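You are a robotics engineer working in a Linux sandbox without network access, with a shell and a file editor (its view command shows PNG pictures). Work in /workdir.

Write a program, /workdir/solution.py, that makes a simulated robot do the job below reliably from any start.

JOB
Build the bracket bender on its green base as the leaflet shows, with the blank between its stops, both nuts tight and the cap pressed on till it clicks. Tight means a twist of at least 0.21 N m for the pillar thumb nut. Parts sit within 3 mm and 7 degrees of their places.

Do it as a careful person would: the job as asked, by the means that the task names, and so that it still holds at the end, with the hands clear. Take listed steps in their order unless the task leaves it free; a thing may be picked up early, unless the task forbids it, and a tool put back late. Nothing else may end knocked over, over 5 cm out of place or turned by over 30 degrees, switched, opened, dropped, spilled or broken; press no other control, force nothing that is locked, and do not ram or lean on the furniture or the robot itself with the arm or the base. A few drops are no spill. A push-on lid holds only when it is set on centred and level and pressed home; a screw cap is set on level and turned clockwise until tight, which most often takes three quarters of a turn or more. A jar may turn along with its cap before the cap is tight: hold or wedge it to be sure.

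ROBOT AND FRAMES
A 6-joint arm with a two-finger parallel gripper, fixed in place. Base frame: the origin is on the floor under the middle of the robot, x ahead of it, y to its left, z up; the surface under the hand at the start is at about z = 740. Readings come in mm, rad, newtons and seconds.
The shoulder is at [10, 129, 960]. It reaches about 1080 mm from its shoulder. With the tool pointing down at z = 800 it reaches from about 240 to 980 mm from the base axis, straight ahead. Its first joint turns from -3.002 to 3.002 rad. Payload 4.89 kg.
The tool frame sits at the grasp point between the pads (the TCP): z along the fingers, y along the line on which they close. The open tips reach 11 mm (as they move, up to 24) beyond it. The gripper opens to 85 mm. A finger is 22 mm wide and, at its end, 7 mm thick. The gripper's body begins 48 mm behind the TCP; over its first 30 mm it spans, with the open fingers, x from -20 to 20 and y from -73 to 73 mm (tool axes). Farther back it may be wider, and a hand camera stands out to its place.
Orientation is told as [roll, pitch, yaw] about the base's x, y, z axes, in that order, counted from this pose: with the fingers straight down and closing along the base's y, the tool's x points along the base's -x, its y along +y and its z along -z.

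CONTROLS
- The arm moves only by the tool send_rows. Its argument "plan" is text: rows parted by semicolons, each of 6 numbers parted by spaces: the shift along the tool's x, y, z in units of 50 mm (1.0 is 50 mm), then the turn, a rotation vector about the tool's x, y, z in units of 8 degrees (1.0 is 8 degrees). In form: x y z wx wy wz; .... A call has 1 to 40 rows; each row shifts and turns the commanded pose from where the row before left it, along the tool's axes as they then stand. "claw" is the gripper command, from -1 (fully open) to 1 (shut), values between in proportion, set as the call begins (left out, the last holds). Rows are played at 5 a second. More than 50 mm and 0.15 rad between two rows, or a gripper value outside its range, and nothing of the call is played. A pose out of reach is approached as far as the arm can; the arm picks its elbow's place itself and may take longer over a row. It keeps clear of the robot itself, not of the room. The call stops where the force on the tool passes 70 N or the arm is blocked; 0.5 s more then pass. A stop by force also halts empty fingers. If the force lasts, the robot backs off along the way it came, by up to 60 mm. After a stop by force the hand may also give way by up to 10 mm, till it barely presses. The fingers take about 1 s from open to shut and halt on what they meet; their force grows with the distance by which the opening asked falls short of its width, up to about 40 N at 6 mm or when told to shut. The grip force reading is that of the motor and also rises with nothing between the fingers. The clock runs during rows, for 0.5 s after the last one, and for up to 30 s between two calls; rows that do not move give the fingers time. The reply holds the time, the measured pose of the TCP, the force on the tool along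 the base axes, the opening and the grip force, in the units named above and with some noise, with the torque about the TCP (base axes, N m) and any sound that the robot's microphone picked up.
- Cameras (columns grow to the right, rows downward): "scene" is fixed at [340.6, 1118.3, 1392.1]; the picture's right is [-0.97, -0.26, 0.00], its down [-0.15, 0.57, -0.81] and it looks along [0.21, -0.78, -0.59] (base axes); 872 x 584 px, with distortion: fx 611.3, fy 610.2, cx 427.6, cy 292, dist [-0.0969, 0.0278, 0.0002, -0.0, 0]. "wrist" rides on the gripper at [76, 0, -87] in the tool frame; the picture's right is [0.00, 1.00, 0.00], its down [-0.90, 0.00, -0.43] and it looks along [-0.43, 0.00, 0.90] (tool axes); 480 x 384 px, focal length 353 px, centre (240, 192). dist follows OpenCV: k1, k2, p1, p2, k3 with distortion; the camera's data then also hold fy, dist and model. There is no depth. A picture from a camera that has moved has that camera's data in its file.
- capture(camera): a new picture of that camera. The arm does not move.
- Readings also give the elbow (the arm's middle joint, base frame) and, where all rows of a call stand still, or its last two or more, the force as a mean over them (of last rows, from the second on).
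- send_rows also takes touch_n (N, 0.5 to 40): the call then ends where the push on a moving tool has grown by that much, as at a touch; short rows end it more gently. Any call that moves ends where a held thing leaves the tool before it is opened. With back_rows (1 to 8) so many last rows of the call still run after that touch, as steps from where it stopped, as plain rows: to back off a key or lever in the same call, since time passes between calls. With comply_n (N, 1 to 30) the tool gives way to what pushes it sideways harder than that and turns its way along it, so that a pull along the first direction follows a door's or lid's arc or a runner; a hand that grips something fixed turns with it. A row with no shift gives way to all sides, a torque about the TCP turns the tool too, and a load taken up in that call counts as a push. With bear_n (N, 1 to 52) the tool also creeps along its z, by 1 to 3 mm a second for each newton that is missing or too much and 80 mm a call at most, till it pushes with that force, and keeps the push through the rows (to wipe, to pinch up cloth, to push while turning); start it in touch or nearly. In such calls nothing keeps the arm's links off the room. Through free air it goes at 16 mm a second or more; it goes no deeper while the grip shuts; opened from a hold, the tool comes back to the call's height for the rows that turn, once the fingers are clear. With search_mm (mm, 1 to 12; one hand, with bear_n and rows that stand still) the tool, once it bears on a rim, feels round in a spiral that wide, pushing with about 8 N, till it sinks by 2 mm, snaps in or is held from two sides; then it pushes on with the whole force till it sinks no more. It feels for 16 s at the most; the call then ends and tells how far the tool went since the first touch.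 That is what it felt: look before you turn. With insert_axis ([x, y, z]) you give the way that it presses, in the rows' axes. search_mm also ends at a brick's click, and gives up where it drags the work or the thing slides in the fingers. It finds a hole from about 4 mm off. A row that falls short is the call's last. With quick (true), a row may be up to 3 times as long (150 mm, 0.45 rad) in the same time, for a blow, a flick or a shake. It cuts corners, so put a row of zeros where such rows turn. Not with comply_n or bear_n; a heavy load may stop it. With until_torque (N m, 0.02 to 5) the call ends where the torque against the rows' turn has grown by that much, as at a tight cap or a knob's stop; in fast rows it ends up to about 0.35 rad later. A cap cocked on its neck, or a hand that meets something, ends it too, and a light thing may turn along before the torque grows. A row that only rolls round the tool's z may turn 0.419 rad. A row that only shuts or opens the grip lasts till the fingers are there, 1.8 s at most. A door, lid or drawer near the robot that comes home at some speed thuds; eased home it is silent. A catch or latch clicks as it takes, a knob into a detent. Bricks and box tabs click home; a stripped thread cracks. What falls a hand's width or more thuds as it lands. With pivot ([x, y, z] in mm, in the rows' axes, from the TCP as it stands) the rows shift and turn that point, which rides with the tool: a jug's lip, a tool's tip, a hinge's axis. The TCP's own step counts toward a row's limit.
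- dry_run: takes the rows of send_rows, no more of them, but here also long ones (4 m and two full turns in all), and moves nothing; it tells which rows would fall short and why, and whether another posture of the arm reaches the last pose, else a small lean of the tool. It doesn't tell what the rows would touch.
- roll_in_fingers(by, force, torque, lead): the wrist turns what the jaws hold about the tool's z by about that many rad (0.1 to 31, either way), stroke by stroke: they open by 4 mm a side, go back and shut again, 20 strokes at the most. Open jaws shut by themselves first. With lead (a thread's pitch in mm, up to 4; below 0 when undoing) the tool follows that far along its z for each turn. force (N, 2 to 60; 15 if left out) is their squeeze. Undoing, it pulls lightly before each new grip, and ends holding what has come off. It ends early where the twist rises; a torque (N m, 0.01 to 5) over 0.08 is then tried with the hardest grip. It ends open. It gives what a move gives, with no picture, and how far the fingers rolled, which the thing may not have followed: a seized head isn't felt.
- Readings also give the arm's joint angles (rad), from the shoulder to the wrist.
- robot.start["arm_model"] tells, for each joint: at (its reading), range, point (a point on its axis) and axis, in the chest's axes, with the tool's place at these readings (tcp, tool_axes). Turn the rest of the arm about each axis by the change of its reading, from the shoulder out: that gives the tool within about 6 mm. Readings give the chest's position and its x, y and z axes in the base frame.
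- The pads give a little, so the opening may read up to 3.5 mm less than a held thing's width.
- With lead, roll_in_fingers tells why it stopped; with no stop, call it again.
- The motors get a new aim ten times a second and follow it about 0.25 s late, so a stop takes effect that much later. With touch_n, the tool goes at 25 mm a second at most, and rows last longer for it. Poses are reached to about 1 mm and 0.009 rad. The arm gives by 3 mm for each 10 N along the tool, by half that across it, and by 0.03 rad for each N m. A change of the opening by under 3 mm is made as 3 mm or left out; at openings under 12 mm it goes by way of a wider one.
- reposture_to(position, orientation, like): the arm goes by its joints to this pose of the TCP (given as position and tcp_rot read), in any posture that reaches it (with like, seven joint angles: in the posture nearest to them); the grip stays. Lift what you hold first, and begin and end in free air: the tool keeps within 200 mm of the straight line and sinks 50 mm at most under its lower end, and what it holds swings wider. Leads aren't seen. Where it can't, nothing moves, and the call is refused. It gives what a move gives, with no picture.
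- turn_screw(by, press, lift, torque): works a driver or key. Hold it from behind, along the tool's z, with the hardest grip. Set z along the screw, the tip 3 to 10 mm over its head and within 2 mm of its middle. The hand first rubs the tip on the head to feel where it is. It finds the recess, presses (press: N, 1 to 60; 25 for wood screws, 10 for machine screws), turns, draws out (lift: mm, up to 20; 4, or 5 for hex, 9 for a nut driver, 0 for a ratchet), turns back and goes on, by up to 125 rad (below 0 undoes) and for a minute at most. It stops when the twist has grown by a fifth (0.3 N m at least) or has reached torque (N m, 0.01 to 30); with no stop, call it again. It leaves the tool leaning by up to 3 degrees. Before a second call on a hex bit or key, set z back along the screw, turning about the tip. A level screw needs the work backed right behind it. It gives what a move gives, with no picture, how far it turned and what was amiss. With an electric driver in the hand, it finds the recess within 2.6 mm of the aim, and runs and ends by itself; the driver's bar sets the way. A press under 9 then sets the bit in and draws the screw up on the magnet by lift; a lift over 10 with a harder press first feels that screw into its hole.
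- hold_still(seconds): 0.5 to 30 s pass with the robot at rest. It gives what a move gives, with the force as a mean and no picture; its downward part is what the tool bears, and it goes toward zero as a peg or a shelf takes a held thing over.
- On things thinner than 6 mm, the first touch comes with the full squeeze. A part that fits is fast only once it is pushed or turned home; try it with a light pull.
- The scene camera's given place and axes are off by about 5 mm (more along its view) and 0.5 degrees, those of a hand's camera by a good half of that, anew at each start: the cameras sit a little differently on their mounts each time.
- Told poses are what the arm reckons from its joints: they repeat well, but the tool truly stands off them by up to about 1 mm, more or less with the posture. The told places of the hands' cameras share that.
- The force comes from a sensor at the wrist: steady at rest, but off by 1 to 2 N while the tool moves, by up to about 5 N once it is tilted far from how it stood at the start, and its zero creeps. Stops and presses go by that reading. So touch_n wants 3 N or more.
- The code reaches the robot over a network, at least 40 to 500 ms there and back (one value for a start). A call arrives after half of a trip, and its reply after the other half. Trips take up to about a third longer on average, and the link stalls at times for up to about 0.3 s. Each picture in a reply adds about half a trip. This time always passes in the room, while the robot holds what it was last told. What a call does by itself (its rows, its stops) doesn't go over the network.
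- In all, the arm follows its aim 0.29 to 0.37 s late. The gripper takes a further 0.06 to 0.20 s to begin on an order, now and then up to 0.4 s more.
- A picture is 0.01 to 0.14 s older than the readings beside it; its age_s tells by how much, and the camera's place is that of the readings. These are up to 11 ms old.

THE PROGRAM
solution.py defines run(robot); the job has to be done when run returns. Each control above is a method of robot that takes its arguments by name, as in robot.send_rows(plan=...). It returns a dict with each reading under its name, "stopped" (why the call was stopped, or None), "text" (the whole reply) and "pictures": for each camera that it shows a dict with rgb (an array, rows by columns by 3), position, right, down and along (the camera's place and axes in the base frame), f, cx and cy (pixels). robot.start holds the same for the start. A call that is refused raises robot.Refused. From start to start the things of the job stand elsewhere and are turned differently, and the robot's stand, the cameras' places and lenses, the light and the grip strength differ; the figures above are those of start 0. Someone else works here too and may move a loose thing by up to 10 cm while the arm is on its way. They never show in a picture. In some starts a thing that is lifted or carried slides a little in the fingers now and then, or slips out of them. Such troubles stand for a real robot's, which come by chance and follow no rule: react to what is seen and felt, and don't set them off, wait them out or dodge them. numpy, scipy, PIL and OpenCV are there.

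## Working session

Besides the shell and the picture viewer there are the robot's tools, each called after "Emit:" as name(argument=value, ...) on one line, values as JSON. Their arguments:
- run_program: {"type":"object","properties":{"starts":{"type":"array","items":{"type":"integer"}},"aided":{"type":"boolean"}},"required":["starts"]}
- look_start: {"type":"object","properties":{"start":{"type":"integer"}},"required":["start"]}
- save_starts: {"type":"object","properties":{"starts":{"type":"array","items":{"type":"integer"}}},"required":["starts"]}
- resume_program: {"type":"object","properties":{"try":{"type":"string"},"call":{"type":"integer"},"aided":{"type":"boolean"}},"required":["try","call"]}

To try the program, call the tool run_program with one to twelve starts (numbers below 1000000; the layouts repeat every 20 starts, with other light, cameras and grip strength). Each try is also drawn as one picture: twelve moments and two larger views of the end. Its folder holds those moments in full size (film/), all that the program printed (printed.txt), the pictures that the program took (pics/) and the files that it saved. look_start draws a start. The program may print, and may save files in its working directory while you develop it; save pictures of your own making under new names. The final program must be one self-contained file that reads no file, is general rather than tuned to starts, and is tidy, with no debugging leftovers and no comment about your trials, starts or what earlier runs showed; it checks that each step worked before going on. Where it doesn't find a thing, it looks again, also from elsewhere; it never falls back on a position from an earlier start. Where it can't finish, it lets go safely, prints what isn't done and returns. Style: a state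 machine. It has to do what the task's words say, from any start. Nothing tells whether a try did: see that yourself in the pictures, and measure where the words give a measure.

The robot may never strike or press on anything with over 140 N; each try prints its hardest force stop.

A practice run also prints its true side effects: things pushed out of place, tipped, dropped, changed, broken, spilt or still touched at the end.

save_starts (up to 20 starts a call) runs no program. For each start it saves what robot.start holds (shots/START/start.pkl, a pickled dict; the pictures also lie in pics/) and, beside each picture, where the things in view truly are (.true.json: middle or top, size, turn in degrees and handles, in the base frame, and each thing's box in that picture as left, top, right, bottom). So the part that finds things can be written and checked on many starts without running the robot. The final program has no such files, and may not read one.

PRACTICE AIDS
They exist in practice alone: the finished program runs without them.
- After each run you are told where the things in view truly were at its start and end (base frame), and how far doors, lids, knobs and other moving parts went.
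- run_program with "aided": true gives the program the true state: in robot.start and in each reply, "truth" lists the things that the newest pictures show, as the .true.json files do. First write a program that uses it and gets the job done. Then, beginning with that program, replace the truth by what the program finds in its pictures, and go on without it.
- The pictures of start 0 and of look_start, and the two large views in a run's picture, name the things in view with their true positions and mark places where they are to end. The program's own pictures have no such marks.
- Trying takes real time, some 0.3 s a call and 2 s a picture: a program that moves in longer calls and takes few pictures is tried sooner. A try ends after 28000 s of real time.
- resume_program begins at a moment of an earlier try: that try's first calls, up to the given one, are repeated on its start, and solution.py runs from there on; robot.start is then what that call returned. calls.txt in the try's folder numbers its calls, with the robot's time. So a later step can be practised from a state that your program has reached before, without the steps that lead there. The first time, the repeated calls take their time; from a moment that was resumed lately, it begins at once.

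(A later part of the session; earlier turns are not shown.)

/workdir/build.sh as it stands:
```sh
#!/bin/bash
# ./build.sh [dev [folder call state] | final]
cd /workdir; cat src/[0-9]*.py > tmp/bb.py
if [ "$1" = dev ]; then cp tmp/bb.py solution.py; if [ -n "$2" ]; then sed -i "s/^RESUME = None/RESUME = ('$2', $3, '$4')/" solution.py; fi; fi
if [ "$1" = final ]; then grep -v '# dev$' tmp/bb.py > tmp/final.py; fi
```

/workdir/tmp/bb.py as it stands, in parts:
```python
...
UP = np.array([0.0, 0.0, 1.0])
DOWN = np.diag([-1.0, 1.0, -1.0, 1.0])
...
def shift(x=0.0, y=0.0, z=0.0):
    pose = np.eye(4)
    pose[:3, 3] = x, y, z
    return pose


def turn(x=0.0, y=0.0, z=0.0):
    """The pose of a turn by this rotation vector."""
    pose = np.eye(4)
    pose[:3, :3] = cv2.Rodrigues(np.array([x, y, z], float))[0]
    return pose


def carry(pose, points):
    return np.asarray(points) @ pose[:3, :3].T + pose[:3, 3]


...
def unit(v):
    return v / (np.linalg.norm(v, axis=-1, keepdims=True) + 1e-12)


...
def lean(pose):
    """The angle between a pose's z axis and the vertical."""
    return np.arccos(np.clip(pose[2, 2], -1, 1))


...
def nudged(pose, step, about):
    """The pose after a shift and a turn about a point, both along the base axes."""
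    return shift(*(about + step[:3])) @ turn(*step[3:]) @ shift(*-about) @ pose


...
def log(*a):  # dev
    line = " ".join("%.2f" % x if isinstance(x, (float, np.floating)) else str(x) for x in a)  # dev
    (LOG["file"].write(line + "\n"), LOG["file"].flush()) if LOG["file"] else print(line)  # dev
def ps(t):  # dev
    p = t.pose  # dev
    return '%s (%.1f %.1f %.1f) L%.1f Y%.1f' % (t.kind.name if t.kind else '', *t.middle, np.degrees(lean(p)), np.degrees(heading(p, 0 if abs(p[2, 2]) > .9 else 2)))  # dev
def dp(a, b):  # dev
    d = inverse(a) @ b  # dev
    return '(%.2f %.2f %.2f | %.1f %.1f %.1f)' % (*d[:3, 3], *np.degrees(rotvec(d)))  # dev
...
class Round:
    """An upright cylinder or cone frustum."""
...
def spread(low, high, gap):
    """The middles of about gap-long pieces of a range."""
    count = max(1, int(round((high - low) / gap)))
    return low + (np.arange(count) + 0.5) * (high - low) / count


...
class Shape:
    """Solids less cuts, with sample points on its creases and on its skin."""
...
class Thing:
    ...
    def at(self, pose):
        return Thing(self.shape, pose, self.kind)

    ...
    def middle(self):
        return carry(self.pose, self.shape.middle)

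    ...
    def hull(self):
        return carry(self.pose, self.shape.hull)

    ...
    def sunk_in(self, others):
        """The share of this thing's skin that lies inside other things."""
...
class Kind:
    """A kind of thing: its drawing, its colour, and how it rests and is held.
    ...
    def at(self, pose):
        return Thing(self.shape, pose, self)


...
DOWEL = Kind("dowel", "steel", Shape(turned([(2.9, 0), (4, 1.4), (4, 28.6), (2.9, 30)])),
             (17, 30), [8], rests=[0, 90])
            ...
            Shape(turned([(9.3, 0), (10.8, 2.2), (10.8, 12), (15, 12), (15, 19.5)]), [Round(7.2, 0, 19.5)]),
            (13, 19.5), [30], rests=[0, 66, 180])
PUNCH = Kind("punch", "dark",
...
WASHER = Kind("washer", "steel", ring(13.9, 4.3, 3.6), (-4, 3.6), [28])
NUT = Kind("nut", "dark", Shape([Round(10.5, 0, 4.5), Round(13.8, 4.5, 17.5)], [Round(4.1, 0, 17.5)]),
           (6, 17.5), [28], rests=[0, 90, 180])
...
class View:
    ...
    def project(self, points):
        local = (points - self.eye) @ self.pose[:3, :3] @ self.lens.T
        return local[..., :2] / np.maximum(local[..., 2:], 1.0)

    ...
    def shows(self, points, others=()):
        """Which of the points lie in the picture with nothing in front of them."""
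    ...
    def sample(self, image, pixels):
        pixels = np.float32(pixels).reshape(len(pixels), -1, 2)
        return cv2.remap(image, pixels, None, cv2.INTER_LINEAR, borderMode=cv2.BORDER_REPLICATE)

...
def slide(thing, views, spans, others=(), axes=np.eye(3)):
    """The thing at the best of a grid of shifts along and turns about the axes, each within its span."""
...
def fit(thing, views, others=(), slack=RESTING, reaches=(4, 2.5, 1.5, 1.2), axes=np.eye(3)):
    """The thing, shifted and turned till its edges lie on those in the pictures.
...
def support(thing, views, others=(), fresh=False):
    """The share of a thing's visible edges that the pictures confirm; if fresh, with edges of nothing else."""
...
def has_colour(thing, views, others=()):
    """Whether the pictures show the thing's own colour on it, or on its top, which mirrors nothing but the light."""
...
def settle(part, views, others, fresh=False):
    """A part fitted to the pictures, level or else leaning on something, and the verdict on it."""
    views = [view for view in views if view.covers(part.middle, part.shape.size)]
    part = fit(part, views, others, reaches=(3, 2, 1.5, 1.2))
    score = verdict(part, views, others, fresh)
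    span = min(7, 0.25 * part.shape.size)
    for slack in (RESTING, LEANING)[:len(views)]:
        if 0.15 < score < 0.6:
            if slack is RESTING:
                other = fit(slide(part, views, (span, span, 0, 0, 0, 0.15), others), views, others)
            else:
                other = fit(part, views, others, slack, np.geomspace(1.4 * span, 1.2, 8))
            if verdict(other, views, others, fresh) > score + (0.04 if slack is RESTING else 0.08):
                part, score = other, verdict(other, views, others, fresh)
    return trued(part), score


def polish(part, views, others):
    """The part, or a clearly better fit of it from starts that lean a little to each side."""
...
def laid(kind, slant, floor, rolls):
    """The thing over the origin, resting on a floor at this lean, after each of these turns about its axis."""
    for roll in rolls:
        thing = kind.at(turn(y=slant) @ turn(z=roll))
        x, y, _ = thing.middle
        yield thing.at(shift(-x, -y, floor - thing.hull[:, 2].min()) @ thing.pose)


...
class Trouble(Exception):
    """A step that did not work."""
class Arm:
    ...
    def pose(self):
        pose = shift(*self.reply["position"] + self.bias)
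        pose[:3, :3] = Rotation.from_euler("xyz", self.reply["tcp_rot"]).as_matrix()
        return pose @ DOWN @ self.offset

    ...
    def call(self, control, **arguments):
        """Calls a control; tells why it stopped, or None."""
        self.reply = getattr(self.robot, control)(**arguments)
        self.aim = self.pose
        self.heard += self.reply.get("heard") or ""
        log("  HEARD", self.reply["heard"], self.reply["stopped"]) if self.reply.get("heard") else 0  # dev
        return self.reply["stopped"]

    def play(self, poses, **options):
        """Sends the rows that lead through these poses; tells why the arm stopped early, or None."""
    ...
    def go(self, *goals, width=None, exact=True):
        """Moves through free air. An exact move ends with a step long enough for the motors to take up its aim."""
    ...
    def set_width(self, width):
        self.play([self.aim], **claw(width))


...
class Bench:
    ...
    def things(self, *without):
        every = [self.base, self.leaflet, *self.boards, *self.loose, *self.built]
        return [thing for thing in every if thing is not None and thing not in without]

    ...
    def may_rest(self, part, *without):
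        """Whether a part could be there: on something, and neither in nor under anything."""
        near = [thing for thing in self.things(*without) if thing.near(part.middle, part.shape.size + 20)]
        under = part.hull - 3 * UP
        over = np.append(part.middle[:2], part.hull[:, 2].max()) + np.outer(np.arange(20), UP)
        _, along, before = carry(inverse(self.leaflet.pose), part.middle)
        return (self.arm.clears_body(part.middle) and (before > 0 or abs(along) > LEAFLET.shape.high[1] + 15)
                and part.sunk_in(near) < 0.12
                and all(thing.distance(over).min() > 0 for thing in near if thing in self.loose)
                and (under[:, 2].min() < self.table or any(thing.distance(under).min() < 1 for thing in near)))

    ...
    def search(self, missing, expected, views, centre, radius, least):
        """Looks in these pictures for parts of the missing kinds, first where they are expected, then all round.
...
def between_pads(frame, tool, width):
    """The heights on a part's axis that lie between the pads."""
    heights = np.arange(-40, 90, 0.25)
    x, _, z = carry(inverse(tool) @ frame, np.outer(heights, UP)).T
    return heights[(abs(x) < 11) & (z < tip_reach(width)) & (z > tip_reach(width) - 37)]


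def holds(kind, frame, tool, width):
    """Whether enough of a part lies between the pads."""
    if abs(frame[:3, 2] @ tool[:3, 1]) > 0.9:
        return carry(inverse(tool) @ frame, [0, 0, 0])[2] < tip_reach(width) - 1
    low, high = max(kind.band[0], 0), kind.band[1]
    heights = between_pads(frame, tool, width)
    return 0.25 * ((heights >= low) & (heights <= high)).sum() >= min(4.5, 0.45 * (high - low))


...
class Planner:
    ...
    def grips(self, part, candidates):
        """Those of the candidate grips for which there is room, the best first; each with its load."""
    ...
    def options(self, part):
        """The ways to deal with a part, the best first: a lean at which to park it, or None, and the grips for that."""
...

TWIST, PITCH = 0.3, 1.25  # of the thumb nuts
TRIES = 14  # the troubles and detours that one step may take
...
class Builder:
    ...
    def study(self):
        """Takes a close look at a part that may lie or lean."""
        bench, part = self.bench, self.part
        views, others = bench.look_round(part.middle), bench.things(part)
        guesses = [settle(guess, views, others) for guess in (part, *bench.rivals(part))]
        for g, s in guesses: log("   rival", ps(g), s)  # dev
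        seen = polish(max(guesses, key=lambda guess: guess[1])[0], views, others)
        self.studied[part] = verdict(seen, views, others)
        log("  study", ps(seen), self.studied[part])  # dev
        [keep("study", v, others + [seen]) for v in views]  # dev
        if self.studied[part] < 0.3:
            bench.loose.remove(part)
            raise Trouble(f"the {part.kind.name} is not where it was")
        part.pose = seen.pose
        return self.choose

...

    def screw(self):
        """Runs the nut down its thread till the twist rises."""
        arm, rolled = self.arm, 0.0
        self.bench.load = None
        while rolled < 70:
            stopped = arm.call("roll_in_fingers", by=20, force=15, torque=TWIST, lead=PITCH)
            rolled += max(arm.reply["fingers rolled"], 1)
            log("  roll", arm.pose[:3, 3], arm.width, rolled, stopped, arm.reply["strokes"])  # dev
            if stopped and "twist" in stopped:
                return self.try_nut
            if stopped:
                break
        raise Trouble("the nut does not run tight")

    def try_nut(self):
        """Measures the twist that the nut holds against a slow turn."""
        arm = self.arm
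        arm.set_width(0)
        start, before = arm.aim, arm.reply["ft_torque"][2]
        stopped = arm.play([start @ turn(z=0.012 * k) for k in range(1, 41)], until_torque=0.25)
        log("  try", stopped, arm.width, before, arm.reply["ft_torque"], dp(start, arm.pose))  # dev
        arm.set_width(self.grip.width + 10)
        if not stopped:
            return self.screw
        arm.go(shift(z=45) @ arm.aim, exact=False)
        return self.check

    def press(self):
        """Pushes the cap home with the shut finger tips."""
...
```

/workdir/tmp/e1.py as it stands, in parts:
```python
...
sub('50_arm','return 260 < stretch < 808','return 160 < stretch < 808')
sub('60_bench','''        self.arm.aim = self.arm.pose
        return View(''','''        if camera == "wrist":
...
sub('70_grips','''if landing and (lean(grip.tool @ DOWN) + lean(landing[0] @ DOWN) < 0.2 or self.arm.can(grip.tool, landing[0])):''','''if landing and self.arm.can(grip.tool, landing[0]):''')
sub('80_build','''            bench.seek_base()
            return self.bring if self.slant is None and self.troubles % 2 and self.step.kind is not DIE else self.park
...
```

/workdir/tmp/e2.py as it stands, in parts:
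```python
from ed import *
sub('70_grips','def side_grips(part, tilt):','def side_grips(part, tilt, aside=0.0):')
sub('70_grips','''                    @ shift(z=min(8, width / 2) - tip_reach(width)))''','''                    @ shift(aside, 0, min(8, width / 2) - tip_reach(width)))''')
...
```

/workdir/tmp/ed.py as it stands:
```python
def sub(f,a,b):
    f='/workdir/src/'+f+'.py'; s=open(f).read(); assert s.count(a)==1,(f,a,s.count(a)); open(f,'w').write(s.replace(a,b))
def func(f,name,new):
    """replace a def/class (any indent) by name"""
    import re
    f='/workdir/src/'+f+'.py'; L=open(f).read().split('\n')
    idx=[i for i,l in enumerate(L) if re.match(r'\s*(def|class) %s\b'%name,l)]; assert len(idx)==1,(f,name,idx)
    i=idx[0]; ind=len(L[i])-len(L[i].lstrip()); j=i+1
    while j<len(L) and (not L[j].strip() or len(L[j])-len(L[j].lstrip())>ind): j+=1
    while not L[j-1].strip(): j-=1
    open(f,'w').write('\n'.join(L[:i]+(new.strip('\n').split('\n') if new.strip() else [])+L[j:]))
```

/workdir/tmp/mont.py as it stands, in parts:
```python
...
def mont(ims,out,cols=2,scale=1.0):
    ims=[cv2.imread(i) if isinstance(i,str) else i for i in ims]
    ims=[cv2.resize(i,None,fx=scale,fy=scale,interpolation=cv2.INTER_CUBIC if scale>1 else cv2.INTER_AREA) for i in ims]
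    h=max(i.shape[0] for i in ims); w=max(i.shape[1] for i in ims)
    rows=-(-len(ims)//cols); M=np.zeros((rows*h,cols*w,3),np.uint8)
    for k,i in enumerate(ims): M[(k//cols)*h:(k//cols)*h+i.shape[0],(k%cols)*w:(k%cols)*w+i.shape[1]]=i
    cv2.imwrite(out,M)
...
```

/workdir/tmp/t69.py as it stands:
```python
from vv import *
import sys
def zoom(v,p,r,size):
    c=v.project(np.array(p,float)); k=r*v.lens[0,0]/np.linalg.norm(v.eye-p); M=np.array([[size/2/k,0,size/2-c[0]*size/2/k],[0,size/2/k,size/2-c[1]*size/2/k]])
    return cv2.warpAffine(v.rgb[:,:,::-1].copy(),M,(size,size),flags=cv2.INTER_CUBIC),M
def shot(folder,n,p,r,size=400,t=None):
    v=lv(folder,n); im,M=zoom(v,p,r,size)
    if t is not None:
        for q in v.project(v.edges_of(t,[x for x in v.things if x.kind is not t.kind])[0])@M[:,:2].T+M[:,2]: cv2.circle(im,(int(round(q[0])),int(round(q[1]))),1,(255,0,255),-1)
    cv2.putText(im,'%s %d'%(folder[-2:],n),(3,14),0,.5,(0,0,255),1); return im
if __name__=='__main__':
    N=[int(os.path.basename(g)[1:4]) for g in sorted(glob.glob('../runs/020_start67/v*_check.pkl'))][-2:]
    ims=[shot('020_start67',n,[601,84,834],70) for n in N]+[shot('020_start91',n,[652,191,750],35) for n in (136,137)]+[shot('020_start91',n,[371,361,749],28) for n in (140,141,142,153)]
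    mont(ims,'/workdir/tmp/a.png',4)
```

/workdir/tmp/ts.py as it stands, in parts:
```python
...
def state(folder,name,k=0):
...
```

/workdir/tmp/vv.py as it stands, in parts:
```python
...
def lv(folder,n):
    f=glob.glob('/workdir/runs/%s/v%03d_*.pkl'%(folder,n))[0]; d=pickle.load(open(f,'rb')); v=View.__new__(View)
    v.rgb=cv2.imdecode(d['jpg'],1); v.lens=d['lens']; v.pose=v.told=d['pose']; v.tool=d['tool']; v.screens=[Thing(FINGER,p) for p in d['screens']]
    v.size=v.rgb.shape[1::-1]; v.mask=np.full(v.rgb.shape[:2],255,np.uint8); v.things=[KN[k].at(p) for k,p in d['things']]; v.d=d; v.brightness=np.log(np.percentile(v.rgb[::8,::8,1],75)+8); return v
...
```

View /workdir/tmp/a.png

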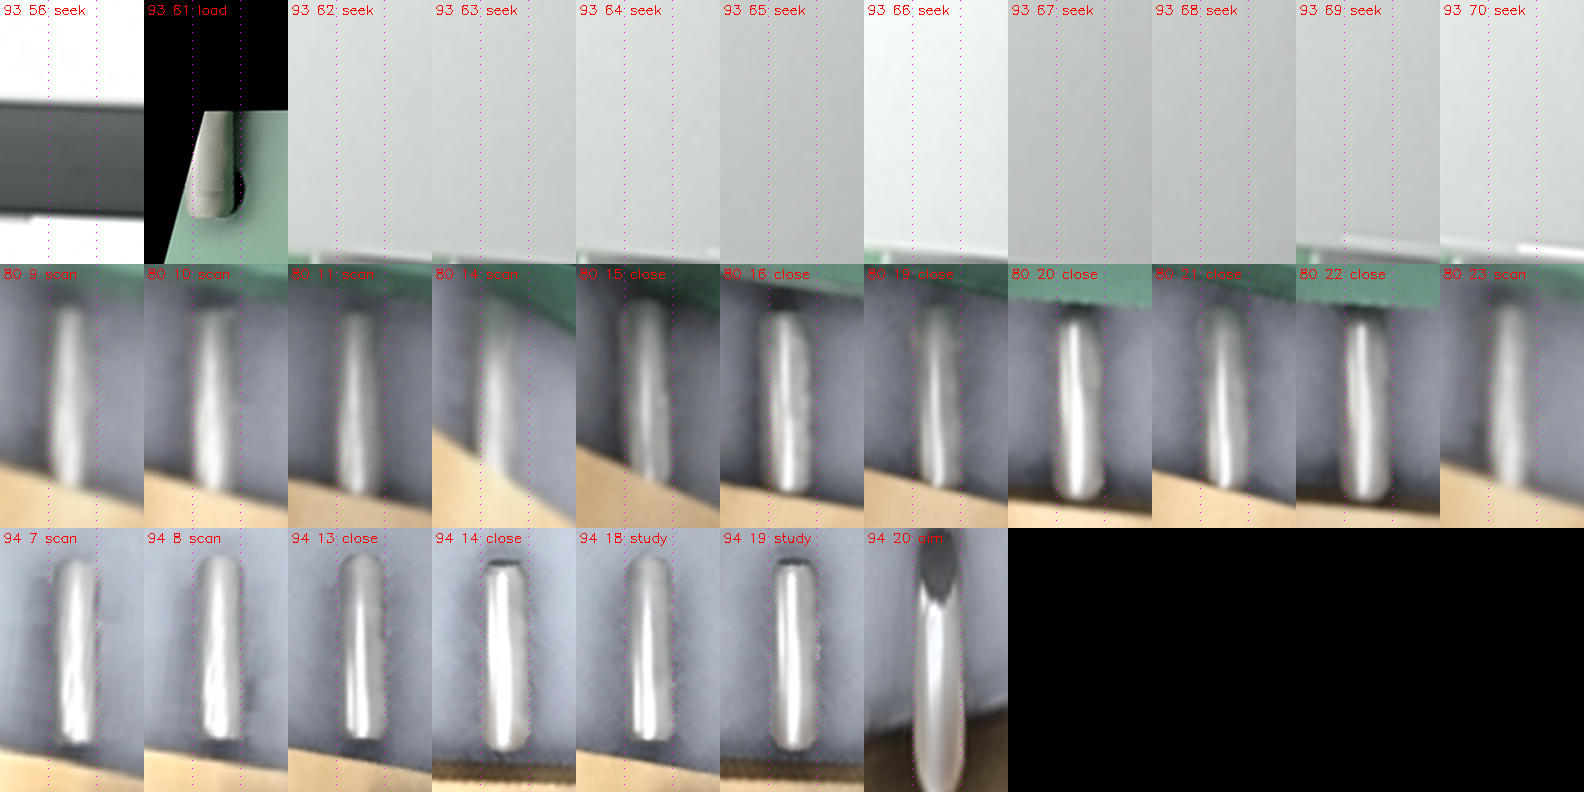

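```bash
cd /workdir/tmp; python - <<'E'
from ed import *
func('40_find','verdict','''
def gleam(dowel, views, others):
    """How clearly the pictures show the streak of light along a lying dowel, whose outline is faint; from 0 to 1."""
    axis, found = carry(dowel.pose, np.outer(spread(2, DOWEL.height - 2, 2), UP)), [0.0] * 3
    for view in views:
        seen, side = axis[view.shows(axis, others)], 3.4 * unit(np.cross(dowel.pose[:3, 2], view.eye - dowel.middle))
        if len(seen):
            left, top, right = (np.log(view.sample(view.rgb, view.project(seen + k * side))[:, 0, 1] + 30.0)
                                for k in (-1, 0, 1))
            found.extend(np.clip((top - np.maximum(left, right)) / 0.2, 0, 1))
    return np.mean(found)


def verdict(part, views, others, fresh=False):
    """How well the pictures bear a part out, from 0 to 1."""
    if not has_colour(part, views, others):
        return 0.0
    score = support(part, views, others, fresh)
    if part.kind is DOWEL and abs(part.pose[2, 2]) < 0.5:
        return score * (0.8 + 0.9 * gleam(part, views, others))
    return score
''')
E
../build.sh; cat > t72.py <<'E'
from ts import *
import bb
b=state('020_start80','choose',0); be=b.bench
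for f,ns,c in (('020_start80',[(19,20),(21,22),(64,65),(81,82)],(595,460,744)),('020_start94',[(13,14),(18,19)],(562,456,744))):
    b=state(f,'choose',0); be=b.bench
    for n in ns:
        be.loose=[t for t in be.loose if not(t.kind is DOWEL and lean(t.pose)>1)]
        be.search([DOWEL],[],[lv(f,k) for k in n],np.array(c),60,.95)
b=state('020_start80','choose',0); be=b.bench
be.search([DOWEL],[],[lv('020_start80',k) for k in range(9,15)],be.boards[1].middle,240,.95)
t=DOWEL.at(shift(594.5,461.3,744.3)@turn(z=np.radians(82.3))@turn(y=np.pi/2)@shift(z=-15)); be.loose.append(t)
for k,(slant,c) in enumerate(b.planner.options(t)):
    G=b.planner.grips(t,c)
    if G: print(k,slant,[(round(float(g.room),1),g.opening,l.pose[:3,3].round(1),round(float(np.degrees(lean(g.tool@DOWN))))) for g,l in G[:3]])
E
python t72.py | cut -c1-260
```

```text
  doubtful [(0.4, 'dowel (591.3 461.0 752.6) L90.0 Y-86.0'), (0.37, 'dowel (595.3 461.7 748.9) L82.3 Y-102.3'), (0.37, 'dowel (596.3 460.2 744.4) L90.0 Y-90.9'), (0.36, 'dowel (596.4 463.3 743.4) L90.0 Y-104.0')]
  doubtful [(0.58, 'dowel (594.7 461.2 743.6) L90.0 Y82.9'), (0.4, 'dowel (596.1 460.9 744.0) L90.0 Y-89.8'), (0.36, 'dowel (591.2 461.2 752.6) L90.0 Y-85.8'), (0.31, 'dowel (536.4 471.3 754.7) L0.0 Y0.1')]
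  doubtful [(0.57, 'dowel (594.0 461.4 744.0) L90.0 Y-100.8'), (0.39, 'dowel (591.2 461.1 752.4) L90.0 Y-85.7'), (0.36, 'dowel (594.3 461.5 744.1) L90.0 Y-84.5'), (0.31, 'dowel (536.9 465.1 754.9) L0.0 Y-0.1')]
  doubtful [(0.43, 'dowel (594.4 461.1 743.9) L90.0 Y-86.0'), (0.39, 'dowel (591.3 461.0 752.3) L90.0 Y-86.3'), (0.34, 'dowel (539.7 451.2 754.4) L0.0 Y0.1'), (0.31, 'dowel (591.7 459.1 744.0) L90.0 Y-77.9')]
  doubtful [(0.65, 'dowel (562.1 454.7 744.5) L90.0 Y-92.6'), (0.54, 'dowel (562.8 454.3 745.0) L90.0 Y80.0'), (0.31, 'dowel (575.6 474.0 753.4) L90.0 Y14.6'), (0.31, 'dowel (574.3 468.8 752.9) L90.0 Y-172.6')]
  doubtful [(0.61, 'dowel (562.9 454.3 744.5) L90.0 Y79.4'), (0.53, 'dowel (563.1 454.7 744.1) L90.0 Y-91.2'), (0.3, 'dowel (555.2 462.3 755.7) L0.0 Y-8.5'), (0.27, 'dowel (567.5 481.3 764.8) L0.0 Y-0.0')]
  doubtful [(0.46, 'dowel (593.7 461.1 743.8) L90.0 Y75.5'), (0.46, 'dowel (594.3 460.3 743.7) L90.0 Y-84.7'), (0.39, 'dowel (587.0 463.3 752.0) L90.0 Y89.9'), (0.37, 'dowel (587.2 462.8 752.3) L90.0 Y-86.6')]
19 1.5707963267948966 [(6.8, np.int64(22), array([-15.8,  -0. ,  24. ]), 0), (5.3, np.int64(22), array([12.8,  0. , 24. ]), 0), (6.8, np.int64(22), array([15.8,  0. , 24. ]), 0)]
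20 1.5707963267948966 [(6.2, np.int64(13), array([12.4, -0. , 27.6]), 15), (6.2, np.int64(13), array([-12.4,   0. ,  27.6]), 15)]
27 1.5707963267948966 [(6.0, np.int64(22), array([-15.8,   0. ,  24. ]), 0), (7.8, np.int64(22), array([16., -0., 24.]), 0), (4.8, np.int64(22), array([13., -0., 24.]), 0)]
```

```bash
cd /workdir/tmp; python t56.py 40 dowel stop; python - <<'E'
from ed import *
func('40_find','gleam','''
def gleam(dowel, views, others, play=0):
    """How clearly the pictures show the streak of light along a lying dowel, whose outline is faint, from 0 to 1;
    and the dowel moved onto that streak, each end by as much as the play."""
    share, level = spread(-1, 1, 0.15), unit(np.cross(dowel.pose[:3, 2], UP))
    axis = dowel.middle + np.outer(13 * share, dowel.pose[:3, 2])
    moves = np.array(list(itertools.product(np.linspace(-play, play, 1 + 4 * play), repeat=2)))
    total, count = np.zeros(len(moves)), 3
    for view in views:
        seen, side = view.shows(axis, others), 3.4 * unit(np.cross(dowel.pose[:3, 2], view.eye - dowel.middle))
        if seen.any():
            points = axis[seen] + (moves[:, :1] + moves[:, 1:] * share[seen])[..., None] * level
            left, top, right = (np.log(view.sample(view.rgb, view.project(points + k * side))[..., 1] + 30.0)
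                                for k in (-1, 0, 1))
            total += np.tanh((top - np.maximum(left, right)).clip(0) / 0.2).sum(1)
            count += seen.sum()
    aside, skew = moves[total.argmax()]
    return total.max() / count, dowel.at(nudged(dowel.pose, np.r_[aside * level, 0, 0, -skew / 13], dowel.middle))


def gleams(part):
    return part.kind is DOWEL and abs(part.pose[2, 2]) < 0.5
''')
func('40_find','verdict','''
def verdict(part, views, others, fresh=False):
    """How well the pictures bear a part out, from 0 to 1."""
    if not has_colour(part, views, others):
        return 0.0
    return support(part, views, others, fresh) * (0.8 + gleam(part, views, others)[0] if gleams(part) else 1)
''')
sub('40_find','''    span = min(7, 0.25 * part.shape.size)
''','''    span = min(7, 0.25 * part.shape.size)
    if gleams(part):
        other = gleam(part, views, others, 4)[1]
        axes = np.c_[other.pose[:3, 2], np.cross(UP, other.pose[:3, 2]), UP]
        other = fit(slide(other, views, (8, 0, 0, 0, 0, 0), others, axes), views, others,
                    (3, 0.15, 0.1, 0.002, 0.002, 0.015), (2, 1.5, 1.2), axes)
        if verdict(other, views, others, fresh) > score:
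            part, score = other, verdict(other, views, others, fresh)
''')
sub('70_grips','''    heights = between_pads(frame, tool, width)
    return 0.25''','''    heights = between_pads(frame, tool @ shift(z=-2 * (abs(frame[2, 2]) < 0.7)), width)
    return 0.25''')
E
../build.sh; python t72.py | cut -c1-260;  python t56.py 40 dowel stop
```

```text
dowel {'up': 29, 'lay': 9, 'none': 2} 78s (13 -144 -5 L90) (125 81 -5 L90)
stop {'lay': 17, 'up': 22, 'none': 1} 62s (82 -16 3 L90)
  doubtful [(0.59, 'dowel (594.7 461.0 743.6) L85.5 Y83.6'), (0.56, 'dowel (594.9 461.4 743.8) L90.0 Y-97.9'), (0.53, 'dowel (595.1 461.6 743.4) L90.0 Y-99.2'), (0.34, 'dowel (539.0 451.1 754.0) L0.0 Y-8.6')]
  doubtful [(0.6, 'dowel (594.7 461.1 743.2) L90.0 Y82.0'), (0.59, 'dowel (594.8 461.2 743.6) L90.0 Y-97.6'), (0.31, 'dowel (536.4 471.3 754.7) L0.0 Y0.1'), (0.26, 'dowel (584.5 465.0 754.3) L0.0 Y-8.6')]
  doubtful [(0.51, 'dowel (594.5 461.5 744.1) L90.0 Y-97.5'), (0.5, 'dowel (594.7 461.5 744.1) L90.0 Y-97.6'), (0.48, 'dowel (592.1 460.8 750.5) L95.8 Y80.2'), (0.39, 'dowel (591.2 461.1 752.4) L90.0 Y-85.7')]
  doubtful [(0.62, 'dowel (594.7 461.4 744.2) L90.0 Y-97.0'), (0.61, 'dowel (594.8 461.3 743.9) L90.0 Y-98.6'), (0.5, 'dowel (592.5 460.4 752.5) L90.0 Y-99.6'), (0.34, 'dowel (539.7 451.2 754.4) L0.0 Y0.1')]
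  doubtful [(0.94, 'dowel (561.7 454.5 744.9) L90.0 Y83.6'), (0.88, 'dowel (562.0 454.6 744.5) L90.0 Y-98.0'), (0.71, 'dowel (561.1 454.8 744.3) L90.0 Y83.8'), (0.32, 'dowel (576.9 475.6 753.2) L90.0 Y2.0')]
  doubtful [(0.87, 'dowel (562.1 454.6 744.1) L90.0 Y-97.2'), (0.82, 'dowel (561.6 454.4 744.9) L90.0 Y82.0'), (0.3, 'dowel (555.2 462.3 755.7) L0.0 Y-8.5'), (0.27, 'dowel (567.5 481.3 764.8) L0.0 Y-0.0')]
  doubtful [(0.49, 'dowel (593.8 460.5 741.2) L82.1 Y-103.9'), (0.47, 'dowel (595.1 461.0 744.1) L90.0 Y90.9'), (0.46, 'dowel (593.7 461.1 743.8) L90.0 Y75.5'), (0.45, 'dowel (594.3 460.3 743.7) L90.0 Y-84.7')]
20 1.5707963267948966 [(6.2, np.int64(13), array([12.4, -0. , 27.6]), 15), (6.2, np.int64(13), array([-12.4,   0. ,  27.6]), 15)]
dowel {'lay': 35, 'up': 3, 'none': 2} 75s (13 -144 -5 L90) (125 81 -5 L90)
stop {'none': 2, 'lay': 38} 43s (131 -6 -14 L90) (82 -16 3 L90)
```

```bash
cd /workdir/tmp; python - <<'E'
from ed import *
sub('70_grips','''    heights = between_pads(frame, tool @ shift(z=-2 * (abs(frame[2, 2]) < 0.7)), width)
    return 0.25''','''    if abs(frame[2, 2]) < 0.7 and len(between_pads(frame, shift(z=2) @ tool, width)) == 0:
        return False
    heights = between_pads(frame, tool, width)
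    return 0.25''')
E
../build.sh; python t72.py | tail -3 | cut -c1-260;  python t56.py 40 dowel stop
```

```text
  doubtful [(0.87, 'dowel (562.1 454.6 744.1) L90.0 Y-97.2'), (0.82, 'dowel (561.6 454.4 744.9) L90.0 Y82.0'), (0.3, 'dowel (555.2 462.3 755.7) L0.0 Y-8.5'), (0.27, 'dowel (567.5 481.3 764.8) L0.0 Y-0.0')]
  doubtful [(0.49, 'dowel (593.8 460.5 741.2) L82.1 Y-103.9'), (0.47, 'dowel (595.1 461.0 744.1) L90.0 Y90.9'), (0.46, 'dowel (593.7 461.1 743.8) L90.0 Y75.5'), (0.45, 'dowel (594.3 460.3 743.7) L90.0 Y-84.7')]
20 1.5707963267948966 [(6.2, np.int64(13), array([12.4, -0. , 27.6]), 15), (6.2, np.int64(13), array([-12.4,   0. ,  27.6]), 15)]
dowel {'up': 29, 'lay': 9, 'none': 2} 99s (13 -144 -5 L90) (125 81 -5 L90)
stop {'none': 2, 'lay': 16, 'up': 22} 74s (131 -6 -14 L90) (82 -16 3 L90)
```

```bash
cd /workdir/tmp; cat > t73.py <<'E'
from t69 import *
f='020_start91'
def K(r,h,H=17.5): return Kind('nut','dark',Shape([Round(r,0,h),Round(13.8,h,H)],[Round(4.1,0,H)]),(6,17.5),[28],rests=[0,90,180])
V1=[lv(f,n) for n in (136,137)]; V2=[lv(f,n) for n in (140,141,142)]
t1=V1[0].things[-1]; print(ps(t1)); t2=V2[0].things[-1]; print(ps(t2))
p2=shift(*t2.middle[:2],739.7+17.5)@turn(y=np.pi)
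for r in (7,7.5,8,8.5,9,10.5):
    o=[]
    for h in (4,4.5,5,5.5,6):
        k=K(r,h); a=fit(k.at(t1.pose),V1,slack=(3,3,1,.02,.02,.1)); b=fit(k.at(p2),V2,slack=(3,3,1,.002,.002,.1))
        o.append('%.2f/%.2f'%(support(a,V1),support(b,V2)))
    print(r,*o)
k=K(8,5); a=fit(k.at(t1.pose),V1,slack=(3,3,1,.02,.02,.1)); b=fit(k.at(p2),V2,slack=(3,3,1,.002,.002,.1)); print(ps(a),ps(b))
mont([shot(f,n,a.middle,25,300,a) for n in (136,137)]+[shot(f,n,b.middle,25,300,b) for n in (140,141,142)],'/workdir/tmp/a.png',5)
E
python t73.py
```

```text
nut (651.2 189.0 757.5) lean 180.0 yaw 122.4
nut (372.2 361.0 744.2) lean 0.0 yaw -14.2
7 0.38/0.59 0.38/0.57 0.38/0.56 0.38/0.54 0.39/0.54
7.5 0.38/0.61 0.39/0.60 0.39/0.60 0.40/0.60 0.40/0.60
8 0.39/0.68 0.40/0.67 0.40/0.67 0.40/0.66 0.40/0.65
8.5 0.38/0.76 0.39/0.74 0.40/0.71 0.40/0.67 0.41/0.64
9 0.39/0.66 0.40/0.64 0.40/0.62 0.39/0.60 0.40/0.58
10.5 0.42/0.54 0.41/0.54 0.41/0.55 0.41/0.56 0.42/0.58
nut (651.6 188.9 756.9) lean 179.6 yaw 122.4 nut (372.1 361.0 748.6) lean 180.0 yaw 180.0
```

```bash
cd /workdir/tmp; cat > t73.py <<'E'
from t69 import *
f='020_start91'
def K(r,h,H=17.5): return Kind('nut','dark',Shape([Round(r,0,h),Round(13.8,h,H)],[Round(4.1,0,H)]),(6,17.5),[28],rests=[0,90,180])
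V1=[lv(f,n) for n in (136,137)]; V2=[lv(f,n) for n in (140,141,142)]
p2=shift(372.1,361,739.7+17.5)@turn(y=np.pi)
k=K(8.5,4.5); c=[]
for yaw in np.arange(24)*np.pi/12:
    t=next(laid(k,np.pi/2,739.7,[0])); t=t.at(shift(652,191)@turn(z=yaw)@t.pose); t=fit(slide(t,V1,(6,6,0,0,0,.15)),V1); c.append((support(t,V1),t))
t1=max(c,key=lambda p:p[0])[1]; print(ps(t1))
for r in (8,8.3,8.5,8.7,9,10.5):
    o=[]
    for h in (3,3.5,4,4.5,5,5.5):
        k=K(r,h); a=fit(k.at(t1.pose),V1,slack=(3,3,1,.02,.02,.1)); b=fit(k.at(p2),V2,slack=(3,3,1,.002,.002,.1))
        o.append('%.2f/%.2f'%(support(a,V1),support(b,V2)))
    print(r,*o)
k=K(8.5,4); a=fit(k.at(t1.pose),V1,slack=(3,3,1,.02,.02,.1)); b=fit(k.at(p2),V2,slack=(3,3,1,.002,.002,.1)); print(ps(a),ps(b))
mont([shot(f,n,a.middle,25,300,a) for n in (136,137)]+[shot(f,n,b.middle,25,300,b) for n in (140,141,142)],'/workdir/tmp/a.png',5)
E
python t73.py
```

```text
nut (653.2 189.7 753.5) lean 89.9 yaw 90.3
8 0.60/0.67 0.66/0.68 0.73/0.68 0.74/0.67 0.68/0.67 0.61/0.66
8.3 0.59/0.74 0.68/0.75 0.73/0.75 0.73/0.73 0.67/0.71 0.62/0.68
8.5 0.59/0.75 0.68/0.76 0.73/0.76 0.72/0.74 0.64/0.71 0.61/0.67
8.7 0.59/0.73 0.69/0.74 0.73/0.73 0.71/0.71 0.62/0.68 0.62/0.65
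9 0.59/0.66 0.69/0.66 0.73/0.66 0.69/0.64 0.61/0.62 0.61/0.60
10.5 0.57/0.53 0.61/0.54 0.65/0.54 0.65/0.54 0.61/0.54 0.57/0.56
nut (653.1 189.9 753.8) lean 89.8 yaw 90.0 nut (372.1 361.0 747.7) lean 180.0 yaw -180.0
```

```bash
cd /workdir; grep -h -A3 "^SCREW\|^TRY_NUT" runs/020_start93/log.txt | grep "roll\|try" | cut -c1-220; echo; for s in 80 97 86 94 99 88 81; do grep -h "^  roll\|^  try" runs/020_start$s/log.txt | cut -c1-200 | sed 's/the twist at the wrist rose to the torque asked for/TW/; s/the torque against the turn/TQ/' ; grep -h "shut 2[78]" runs/020_start$s/log.txt | tail -1; done; grep -A1 "roll_in" runs/020_start93/replies.txt | sed -n 1,12p | cut -c1-700
```

```text
  roll [684.79 212.23 868.24] 42.50 18.50 None 7
  roll [685.1  212.63 865.74] 42.50 34.21 None 6
  roll [684.95 213.21 864.44] 42.50 45.78 None 7
  try None 27.20 0.07 [-0.11, 0.06, 0.26] (-0.53 -0.53 0.20 | -0.1 -0.1 27.2)
  roll [684.   211.33 863.34] 41.10 13.46 None 7
  roll [685.57 213.06 863.24] 42.80 20.59 the twist at the wrist rose to the torque asked for 7
  try stopped in row 40: the torque grew by the amount asked; the commanded pose is now the measured one 27.20 0.08 [-0.08, 0.15, 0.1] (-0.07 -0.09 0.30 | 0.1 -0.1 27.0)
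  roll [505.28 219.25 868.57] 42.20 18.33 None 7
  roll [505.98 219.45 865.57] 42.20 34.03 None 6
  roll [505.74 219.21 864.07] 42.50 45.81 None 8
  roll [505.87 219.71 860.87] 41.50 14.22 None 9
  roll [506.02 219.45 859.97] 41.50 27.84 None 5
  roll [505.07 220.12 860.77] 41.50 37.28 None 8
  try stopped in row 29: the torque grew by the amount asked; the commanded pose is now the measured one 27.20 0.07 [-0.16, 0.09, -0.02] (-0.40 -0.16 -0.10 | 0.2 -0.1 19.1)

  roll [600.26 236.85 866.19] 41.70 18.50 None 7
  roll [599.45 235.96 862.49] 41.70 34.21 None 6
  roll [600.18 236.52 861.77] 41.70 42.34 None 6
  roll [599.6  235.81 860.09] 41.70 57.18 None 6
  roll [601.47 236.23 859.77] 41.10 60.88 TW 4
  try stopped in row 33: the torque grew by the amount asked; the commanded pose is now the measured one 27.20 0.02 [0.07, -0.02, -0.11] (0.28 -0.44 0.00 | -0.2 -0.1 21.4)
  roll [599.69 415.49 864.93] 42.30 18.33 None 7
  roll [599.19 415.24 862.63] 42.30 34.21 None 6
  roll [600.73 416.02 862.74] 42.30 38.26 TW 4
  try stopped in row 31: the torque grew by the amount asked; the commanded pose is now the measured one 27.20 0.03 [0.09, 0.01, -0.03] (-0.11 -0.28 -0.20 | 0.2 0.1 19.9)
  shut 27.20 20.70 [0.1, -0.6, 2.6]
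  roll [516.41 319.   867.19] 41.10 18.33 None 7
  roll [516.41 318.9  864.59] 41.10 34.03 None 6
  roll [516.55 318.75 864.68] 41.40 38.01 TW 4
  try stopped in row 3: the torque grew by the amount asked; the commanded pose is now the measured one 26.60 0.04 [-0.05, -0.13, -0.01] (-0.00 0.00 -0.10 | 0.0 -0.1 1.1)
  roll [685.12 382.57 866.58] 41.10 18.33 None 7
  roll [685.12 382.77 864.09] 41.10 34.03 None 6
  roll [683.96 382.22 863.69] 41.40 38.01 TW 4
  try stopped in row 4: the torque grew by the amount asked; the commanded pose is now the measured one 27.40 0.04 [0.0, -0.13, 0.0] (0.09 0.04 -0.10 | 0.1 -0.0 1.9)
  shut 27.40 30.80 [-0.5, 0.3, 0.3]
  roll [534.41 174.23 866.13] 41.70 18.33 None 7
  roll [534.42 174.14 863.24] 41.70 34.03 None 6
  roll [533.36 174.61 863.34] 42.30 38.78 TW 4
  try stopped in row 3: the torque grew by the amount asked; the commanded pose is now the measured one 27.30 -0.01 [-0.04, 0.15, -0.2] (0.09 -0.01 -0.00 | 0.0 -0.0 0.7)
  roll [654.76 308.38 865.02] 41.70 18.33 None 7
  roll [654.06 308.28 862.72] 41.10 34.03 None 6
  roll [653.32 308.75 862.01] 41.10 38.41 TW 4
  try stopped in row 3: the torque grew by the amount asked; the commanded pose is now the measured one 27.30 0.00 [-0.09, 0.08, -0.13] (-0.00 0.00 0.00 | 0.1 -0.0 0.5)
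  shut 27.60 45.10 [0.7, 0.3, 0.4]
  roll [649.03 233.34 868.12] 41.20 18.50 None 7
  roll [649.33 233.94 866.12] 41.20 34.21 None 6
  roll [649.17 233.84 866.02] 41.20 38.15 TW 4
  try stopped in row 4: the torque grew by the amount asked; the commanded pose is now the measured one 27.10 -0.01 [-0.13, -0.01, -0.18] (-0.10 -0.02 -0.00 | 0.0 -0.0 0.7)
  roll [649.58 413.92 869.54] 41.20 18.50 None 7
  roll [649.28 413.72 868.04] 41.20 34.21 None 6
  roll [649.41 413.67 867.54] 41.20 38.15 TW 4
  try stopped in row 3: the torque grew by the amount asked; the commanded pose is now the measured one 26.70 -0.01 [-0.09, -0.1, -0.15] (-0.00 0.00 0.00 | 0.0 -0.0 0.6)
  shut 27.10 43.70 [-0.6, 0.6, 2.7]
  roll [570.26 246.68 865.68] 41.20 18.33 None 7
  roll [570.36 246.48 863.88] 41.20 34.03 None 6
  roll [570.55 245.8  863.58] 41.60 38.01 TW 4
  try stopped in row 4: the torque grew by the amount asked; the commanded pose is now the measured one 27.20 0.00 [-0.13, 0.0, -0.01] (0.01 0.00 0.00 | -0.1 0.0 1.8)
  roll [749.29 265.09 863.75] 41.20 18.33 None 7
  roll [749.69 264.88 861.56] 41.20 34.03 None 6
  roll [749.56 264.1  861.46] 41.60 38.01 TW 4
  try stopped in row 6: the torque grew by the amount asked; the commanded pose is now the measured one 27.20 0.00 [-0.05, 0.06, -0.05] (0.02 0.01 -0.00 | 0.1 -0.1 2.5)
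  shut 27.60 29.90 [-0.8, 1.0, -0.3]
  roll [496.17 281.42 865.38] 41.30 18.50 None 7
  roll [495.87 281.32 862.78] 41.30 34.21 None 6
  roll [495.66 281.72 862.78] 41.60 38.19 TW 4
  try stopped in row 3: the torque grew by the amount asked; the commanded pose is now the measured one 27.30 0.02 [0.03, 0.06, -0.16] (-0.00 -0.00 -0.10 | -0.0 -0.1 1.0)
  roll [674.68 303.91 865.03] 41.30 18.50 None 7
  roll [674.09 303.81 862.23] 41.30 34.21 None 6
  roll [674.68 304.91 861.53] 41.60 38.19 TW 4
  try stopped in row 3: the torque grew by the amount asked; the commanded pose is now the measured one 27.30 0.01 [0.01, 0.0, -0.19] (-0.04 0.09 0.00 | 0.1 -0.0 0.9)
  shut 27.30 31.20 [-0.2, -0.1, 1.2]
  roll [ 651.34 -264.06  867.81] 42.00 18.50 None 7
  roll [ 651.54 -264.26  865.11] 42.00 34.21 None 6
  roll [ 651.44 -264.23  864.71] 42.00 38.55 TW 4
  try stopped in row 3: the torque grew by the amount asked; the commanded pose is now the measured one 27.60 0.02 [0.01, -0.08, -0.02] (0.00 -0.00 -0.10 | 0.0 -0.1 0.5)
  roll [651.18 -84.05 867.31] 42.00 18.50 None 7
  roll [651.18 -84.36 864.41] 42.00 34.21 None 6
  roll [651.3  -84.32 864.21] 42.80 38.95 TW 4
  try stopped in row 3: the torque grew by the amount asked; the commanded pose is now the measured one 27.20 0.00 [-0.01, 0.04, -0.11] (0.00 -0.00 0.00 | 0.0 0.0 0.7)
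  shut 28.00 23.90 [0.1, 0.6, 0.2]
515 roll_in_fingers {'by': 20, 'force': 15, 'torque': 0.3, 'lead': 1.25}
   time_s: 1205.7 | position: [685.2, 211.6, 867.9] | tcp_rot: [0.012, 0.011, -2.559] | ft_force: [0.6, 1.3, 0.1] | mean force: [0.53, 1.15, 0.04] | ft_torque: [-0.18, 0.1, 0.06] | width: 42.5 | grip_force: 0.0 | joint angles: [0.126, 0.534, 0.0, 1.623, 2.173, 1.578, 2.683] | elbow: [273.9, 34.0, 1326.3] | chest position: [-0.1, -0.1, 960.2] | chest axes: [[1.0, 0.0, 0.0], [0.0, 1.0, 0.0], [0.0, 0.0, 1.0]] | fingers rolled: 18.5 | strokes: 7
516 roll_in_fingers {'by': 20, 'force': 15, 'torque': 0.3, 'lead': 1.25}
   time_s: 1268.7 | position: [685.5, 212.0, 865.4] | tcp_rot: [0.002, 0.005, -2.559] | ft_force: [-0.8, 1.6, -0.4] | mean force: [-0.93, 1.37, -0.32] | ft_torque: [-0.24, -0.09, 0.05] | width: 42.5 | grip_force: 0.1 | joint angles: [0.122, 0.543, 0.0, 1.616, 2.164, 1.571, 2.681] | elbow: [277.0, 34.1, 1324.0] | chest position: [-0.1, -0.1, 960.2] | chest axes: [[1.0, 0.0, 0.0], [0.0, 1.0, 0.0], [0.0, 0.0, 1.0]] | fingers rolled: 15.708 | strokes: 6
517 roll_in_fingers {'by': 20, 'force': 15, 'torque': 0.3, 'lead': 1.25}
   time_s: 1343.8 | position: [685.3, 211.9, 864.1] | tcp_rot: [0.005, -0.016, -0.511] | ft_force: [0.2, 0.4, 0.0] | mean force: [0.23, 0.35, -0.05] | ft_torque: [-0.06, 0.04, 0.04] | width: 42.5 | grip_force: 0.0 | joint angles: [0.124, 0.539, 0.0, 1.627, 2.183, 1.576, 0.635] | elbow: [276.0, 33.9, 1325.0] | chest position: [-0.1, -0.1, 960.2] | chest axes: [[1.0, 0.0, 0.0], [0.0, 1.0, 0.0], [0.0, 0.0, 1.0]] | fingers rolled: 11.572 | strokes: 7
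518 roll_in_fingers {'by': 20, 'force': 15, 'torque': 0.3, 'lead': 1.25}
   time_s: 1398.0 | position: [685.3, 212.3, 863.3] | tcp_rot: [-0.009, 0.01, 1.962] | ft_force: [-0.1, 0.5, -1.6] | mean force: [0.13, 0.64, -1.39] | ft_torque: [-0.08, -0.02, 0.08] | width: 42.2 | grip_force: 0.0 | joint angles: [0.126, 0.543, 0.0, 1.621, 2.176, 1.58, -1.836] | elbow: [277.0, 34.9, 1324.0] | chest position: [-0.1, -0.1, 960.2] | chest axes: [[1.0, 0.0, 0.0], [0.0, 1.0, 0.0], [0.0, 0.0, 1.0]] | fingers rolled: 6.929 | strokes: 7 | stopped: the twist at the wrist rose to the torque asked for
--
522 roll_in_fingers {'by': 20, 'force': 15, 'torque': 0.3, 'lead': 1.25}
   time_s: 1471.5 | position: [684.4, 210.7, 863.0] | tcp_rot: [0.009, 0.009, -2.539] | ft_force: [0.1, 0.5, -0.7] | mean force: [0.2, 0.65, -0.45] | ft_torque: [-0.1, 0.03, 0.06] | width: 41.1 | grip_force: 0.2 | joint angles: [0.122, 0.541, 0.0, 1.628, 2.182, 1.576, 2.663] | elbow: [276.0, 34.0, 1324.0] | chest position: [-0.1, -0.1, 960.2] | chest axes: [[1.0, 0.0, 0.0], [0.0, 1.0, 0.0], [0.0, 0.0, 1.0]] | fingers rolled: 13.456 | strokes: 7
523 roll_in_fingers {'by': 20, 'force': 15, 'torque': 0.3, 'lead': 1.25}
```

```bash
cd /workdir/tmp; python - <<'E'
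from ed import *
sub('20_kit','Shape([Round(10.5, 0, 4.5), Round(13.8, 4.5, 17.5)], [Round(4.1, 0, 17.5)])','Shape([Round(8.4, 0, 4.1), Round(13.8, 4.1, 17.5)], [Round(4.1, 0, 17.5)])')
sub('20_kit','(13, 19.5), [30], rests=[0, 66, 180])','(13, 19.5), [30], rests=[0, 66, 90, 180])')
sub('60_bench','''                and part.sunk_in(near) < 0.12
''','''                and part.sunk_in(near) < 0.12 and part.hull[:, 2].min() > self.table - 3
''')
sub('80_build','''        seen = polish(max(guesses, key=lambda guess: guess[1])[0], views, others)
''','''        best, _ = max(guesses, key=lambda guess: guess[1] - 0.2 * (not bench.may_rest(guess[0], part)))
        seen = polish(best, views, others)
''')
func('80_build','screw','''
    def screw(self):
        """Runs the nut down till the twist rises, or for a little more than the length of its thread."""
        self.bench.load = None
        for _ in range(3):
            stopped = self.arm.call("roll_in_fingers", by=20, force=15, torque=TWIST, lead=PITCH)
            log("  roll", self.arm.pose[:3, 3], self.arm.width, self.arm.reply["fingers rolled"], stopped, self.arm.reply["ft_torque"])  # dev
            if stopped and "twist" not in stopped:
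                raise Trouble("the nut does not run down")
            if stopped:
                break
        return self.try_nut
''')
func('80_build','try_nut','''
    def try_nut(self):
        """Measures the twist that the nut holds against a slow turn; a weak grip is allowed a smaller margin."""
        arm, proof = self.arm, TIGHT + (0.04 if self.troubles < 2 else 0.015)
        arm.set_width(0)
        log("  before", arm.reply["ft_torque"], arm.reply["grip_force"], arm.width); start = arm.aim  # dev
        stopped = arm.play([arm.aim @ turn(z=0.012 * k) for k in range(1, 41)], until_torque=proof)
        log("  try", stopped, arm.width, arm.reply["ft_torque"], dp(start, arm.pose))  # dev
        arm.set_width(self.grip.width + 10)
        if not stopped or "torque" not in stopped:
            raise Trouble("the nut is not tight yet")
        arm.go(shift(z=45) @ arm.aim, exact=False)
        return self.check
''')
sub('80_build','TWIST, PITCH = 0.3, 1.25  # of the thumb nuts','TIGHT, TWIST, PITCH = 0.21, 0.3, 1.25  # the thumb nuts: the least twist, the one aimed at, and their thread')
E
../build.sh; python lint.py; (timeout 550 python t56.py 30 die blank plate punch cap > o1.txt &) ; timeout 550 python t56.py 30 spring_seat spring bush washer nut > o2.txt; sleep 5; cat o1.txt o2.txt
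```

```text
die {'up': 12, 'direct': 17, 'none': 1} 13s (65 42 11 L0)
blank {'direct': 13, 'none': 13, 'up': 4} 20s (94 -171 -8 L0) (-34 97 -17 L0) (14 -132 -8 L0) (-15 85 -17 L0) (192 86 -8 L0) (32 -135 -8 L0) (-12 -80 -17 L0) (111 -132 -8 L0) (-16 -137 -8 L0) (176 -251 -8 L0) (0 186 -16 L0) (111 -143 -8 L0) (-16 -176 -8 L0)
plate {'direct': 17, 'none': 12, 'up': 1} 41s (-25 -14 30 L0) (40 -24 29 L0) (-170 -224 -3 L0) (-22 9 29 L0) (22 -4 29 L0) (-46 -24 30 L0) (31 -15 29 L0) (-35 -23 30 L0) (24 -197 -3 L0) (-30 10 29 L0) (28 -12 29 L0) (-30 21 29 L0)
punch {'direct': 11, 'up': 17, 'lay': 2} 16s 
cap {'direct': 8, 'lay': 16, 'none': 2, 'up': 4} 138s (-67 -20 34 L0) (-39 -25 34 L180)
spring_seat {'direct': 29, 'up': 1} 58s 
spring {'up': 30} 60s 
bush {'direct': 9, 'up': 9, 'lay': 12} 233s 
washer {'direct': 29, 'up': 1} 28s 
nut {'direct': 7, 'lay': 15, 'up': 8} 73s 
```

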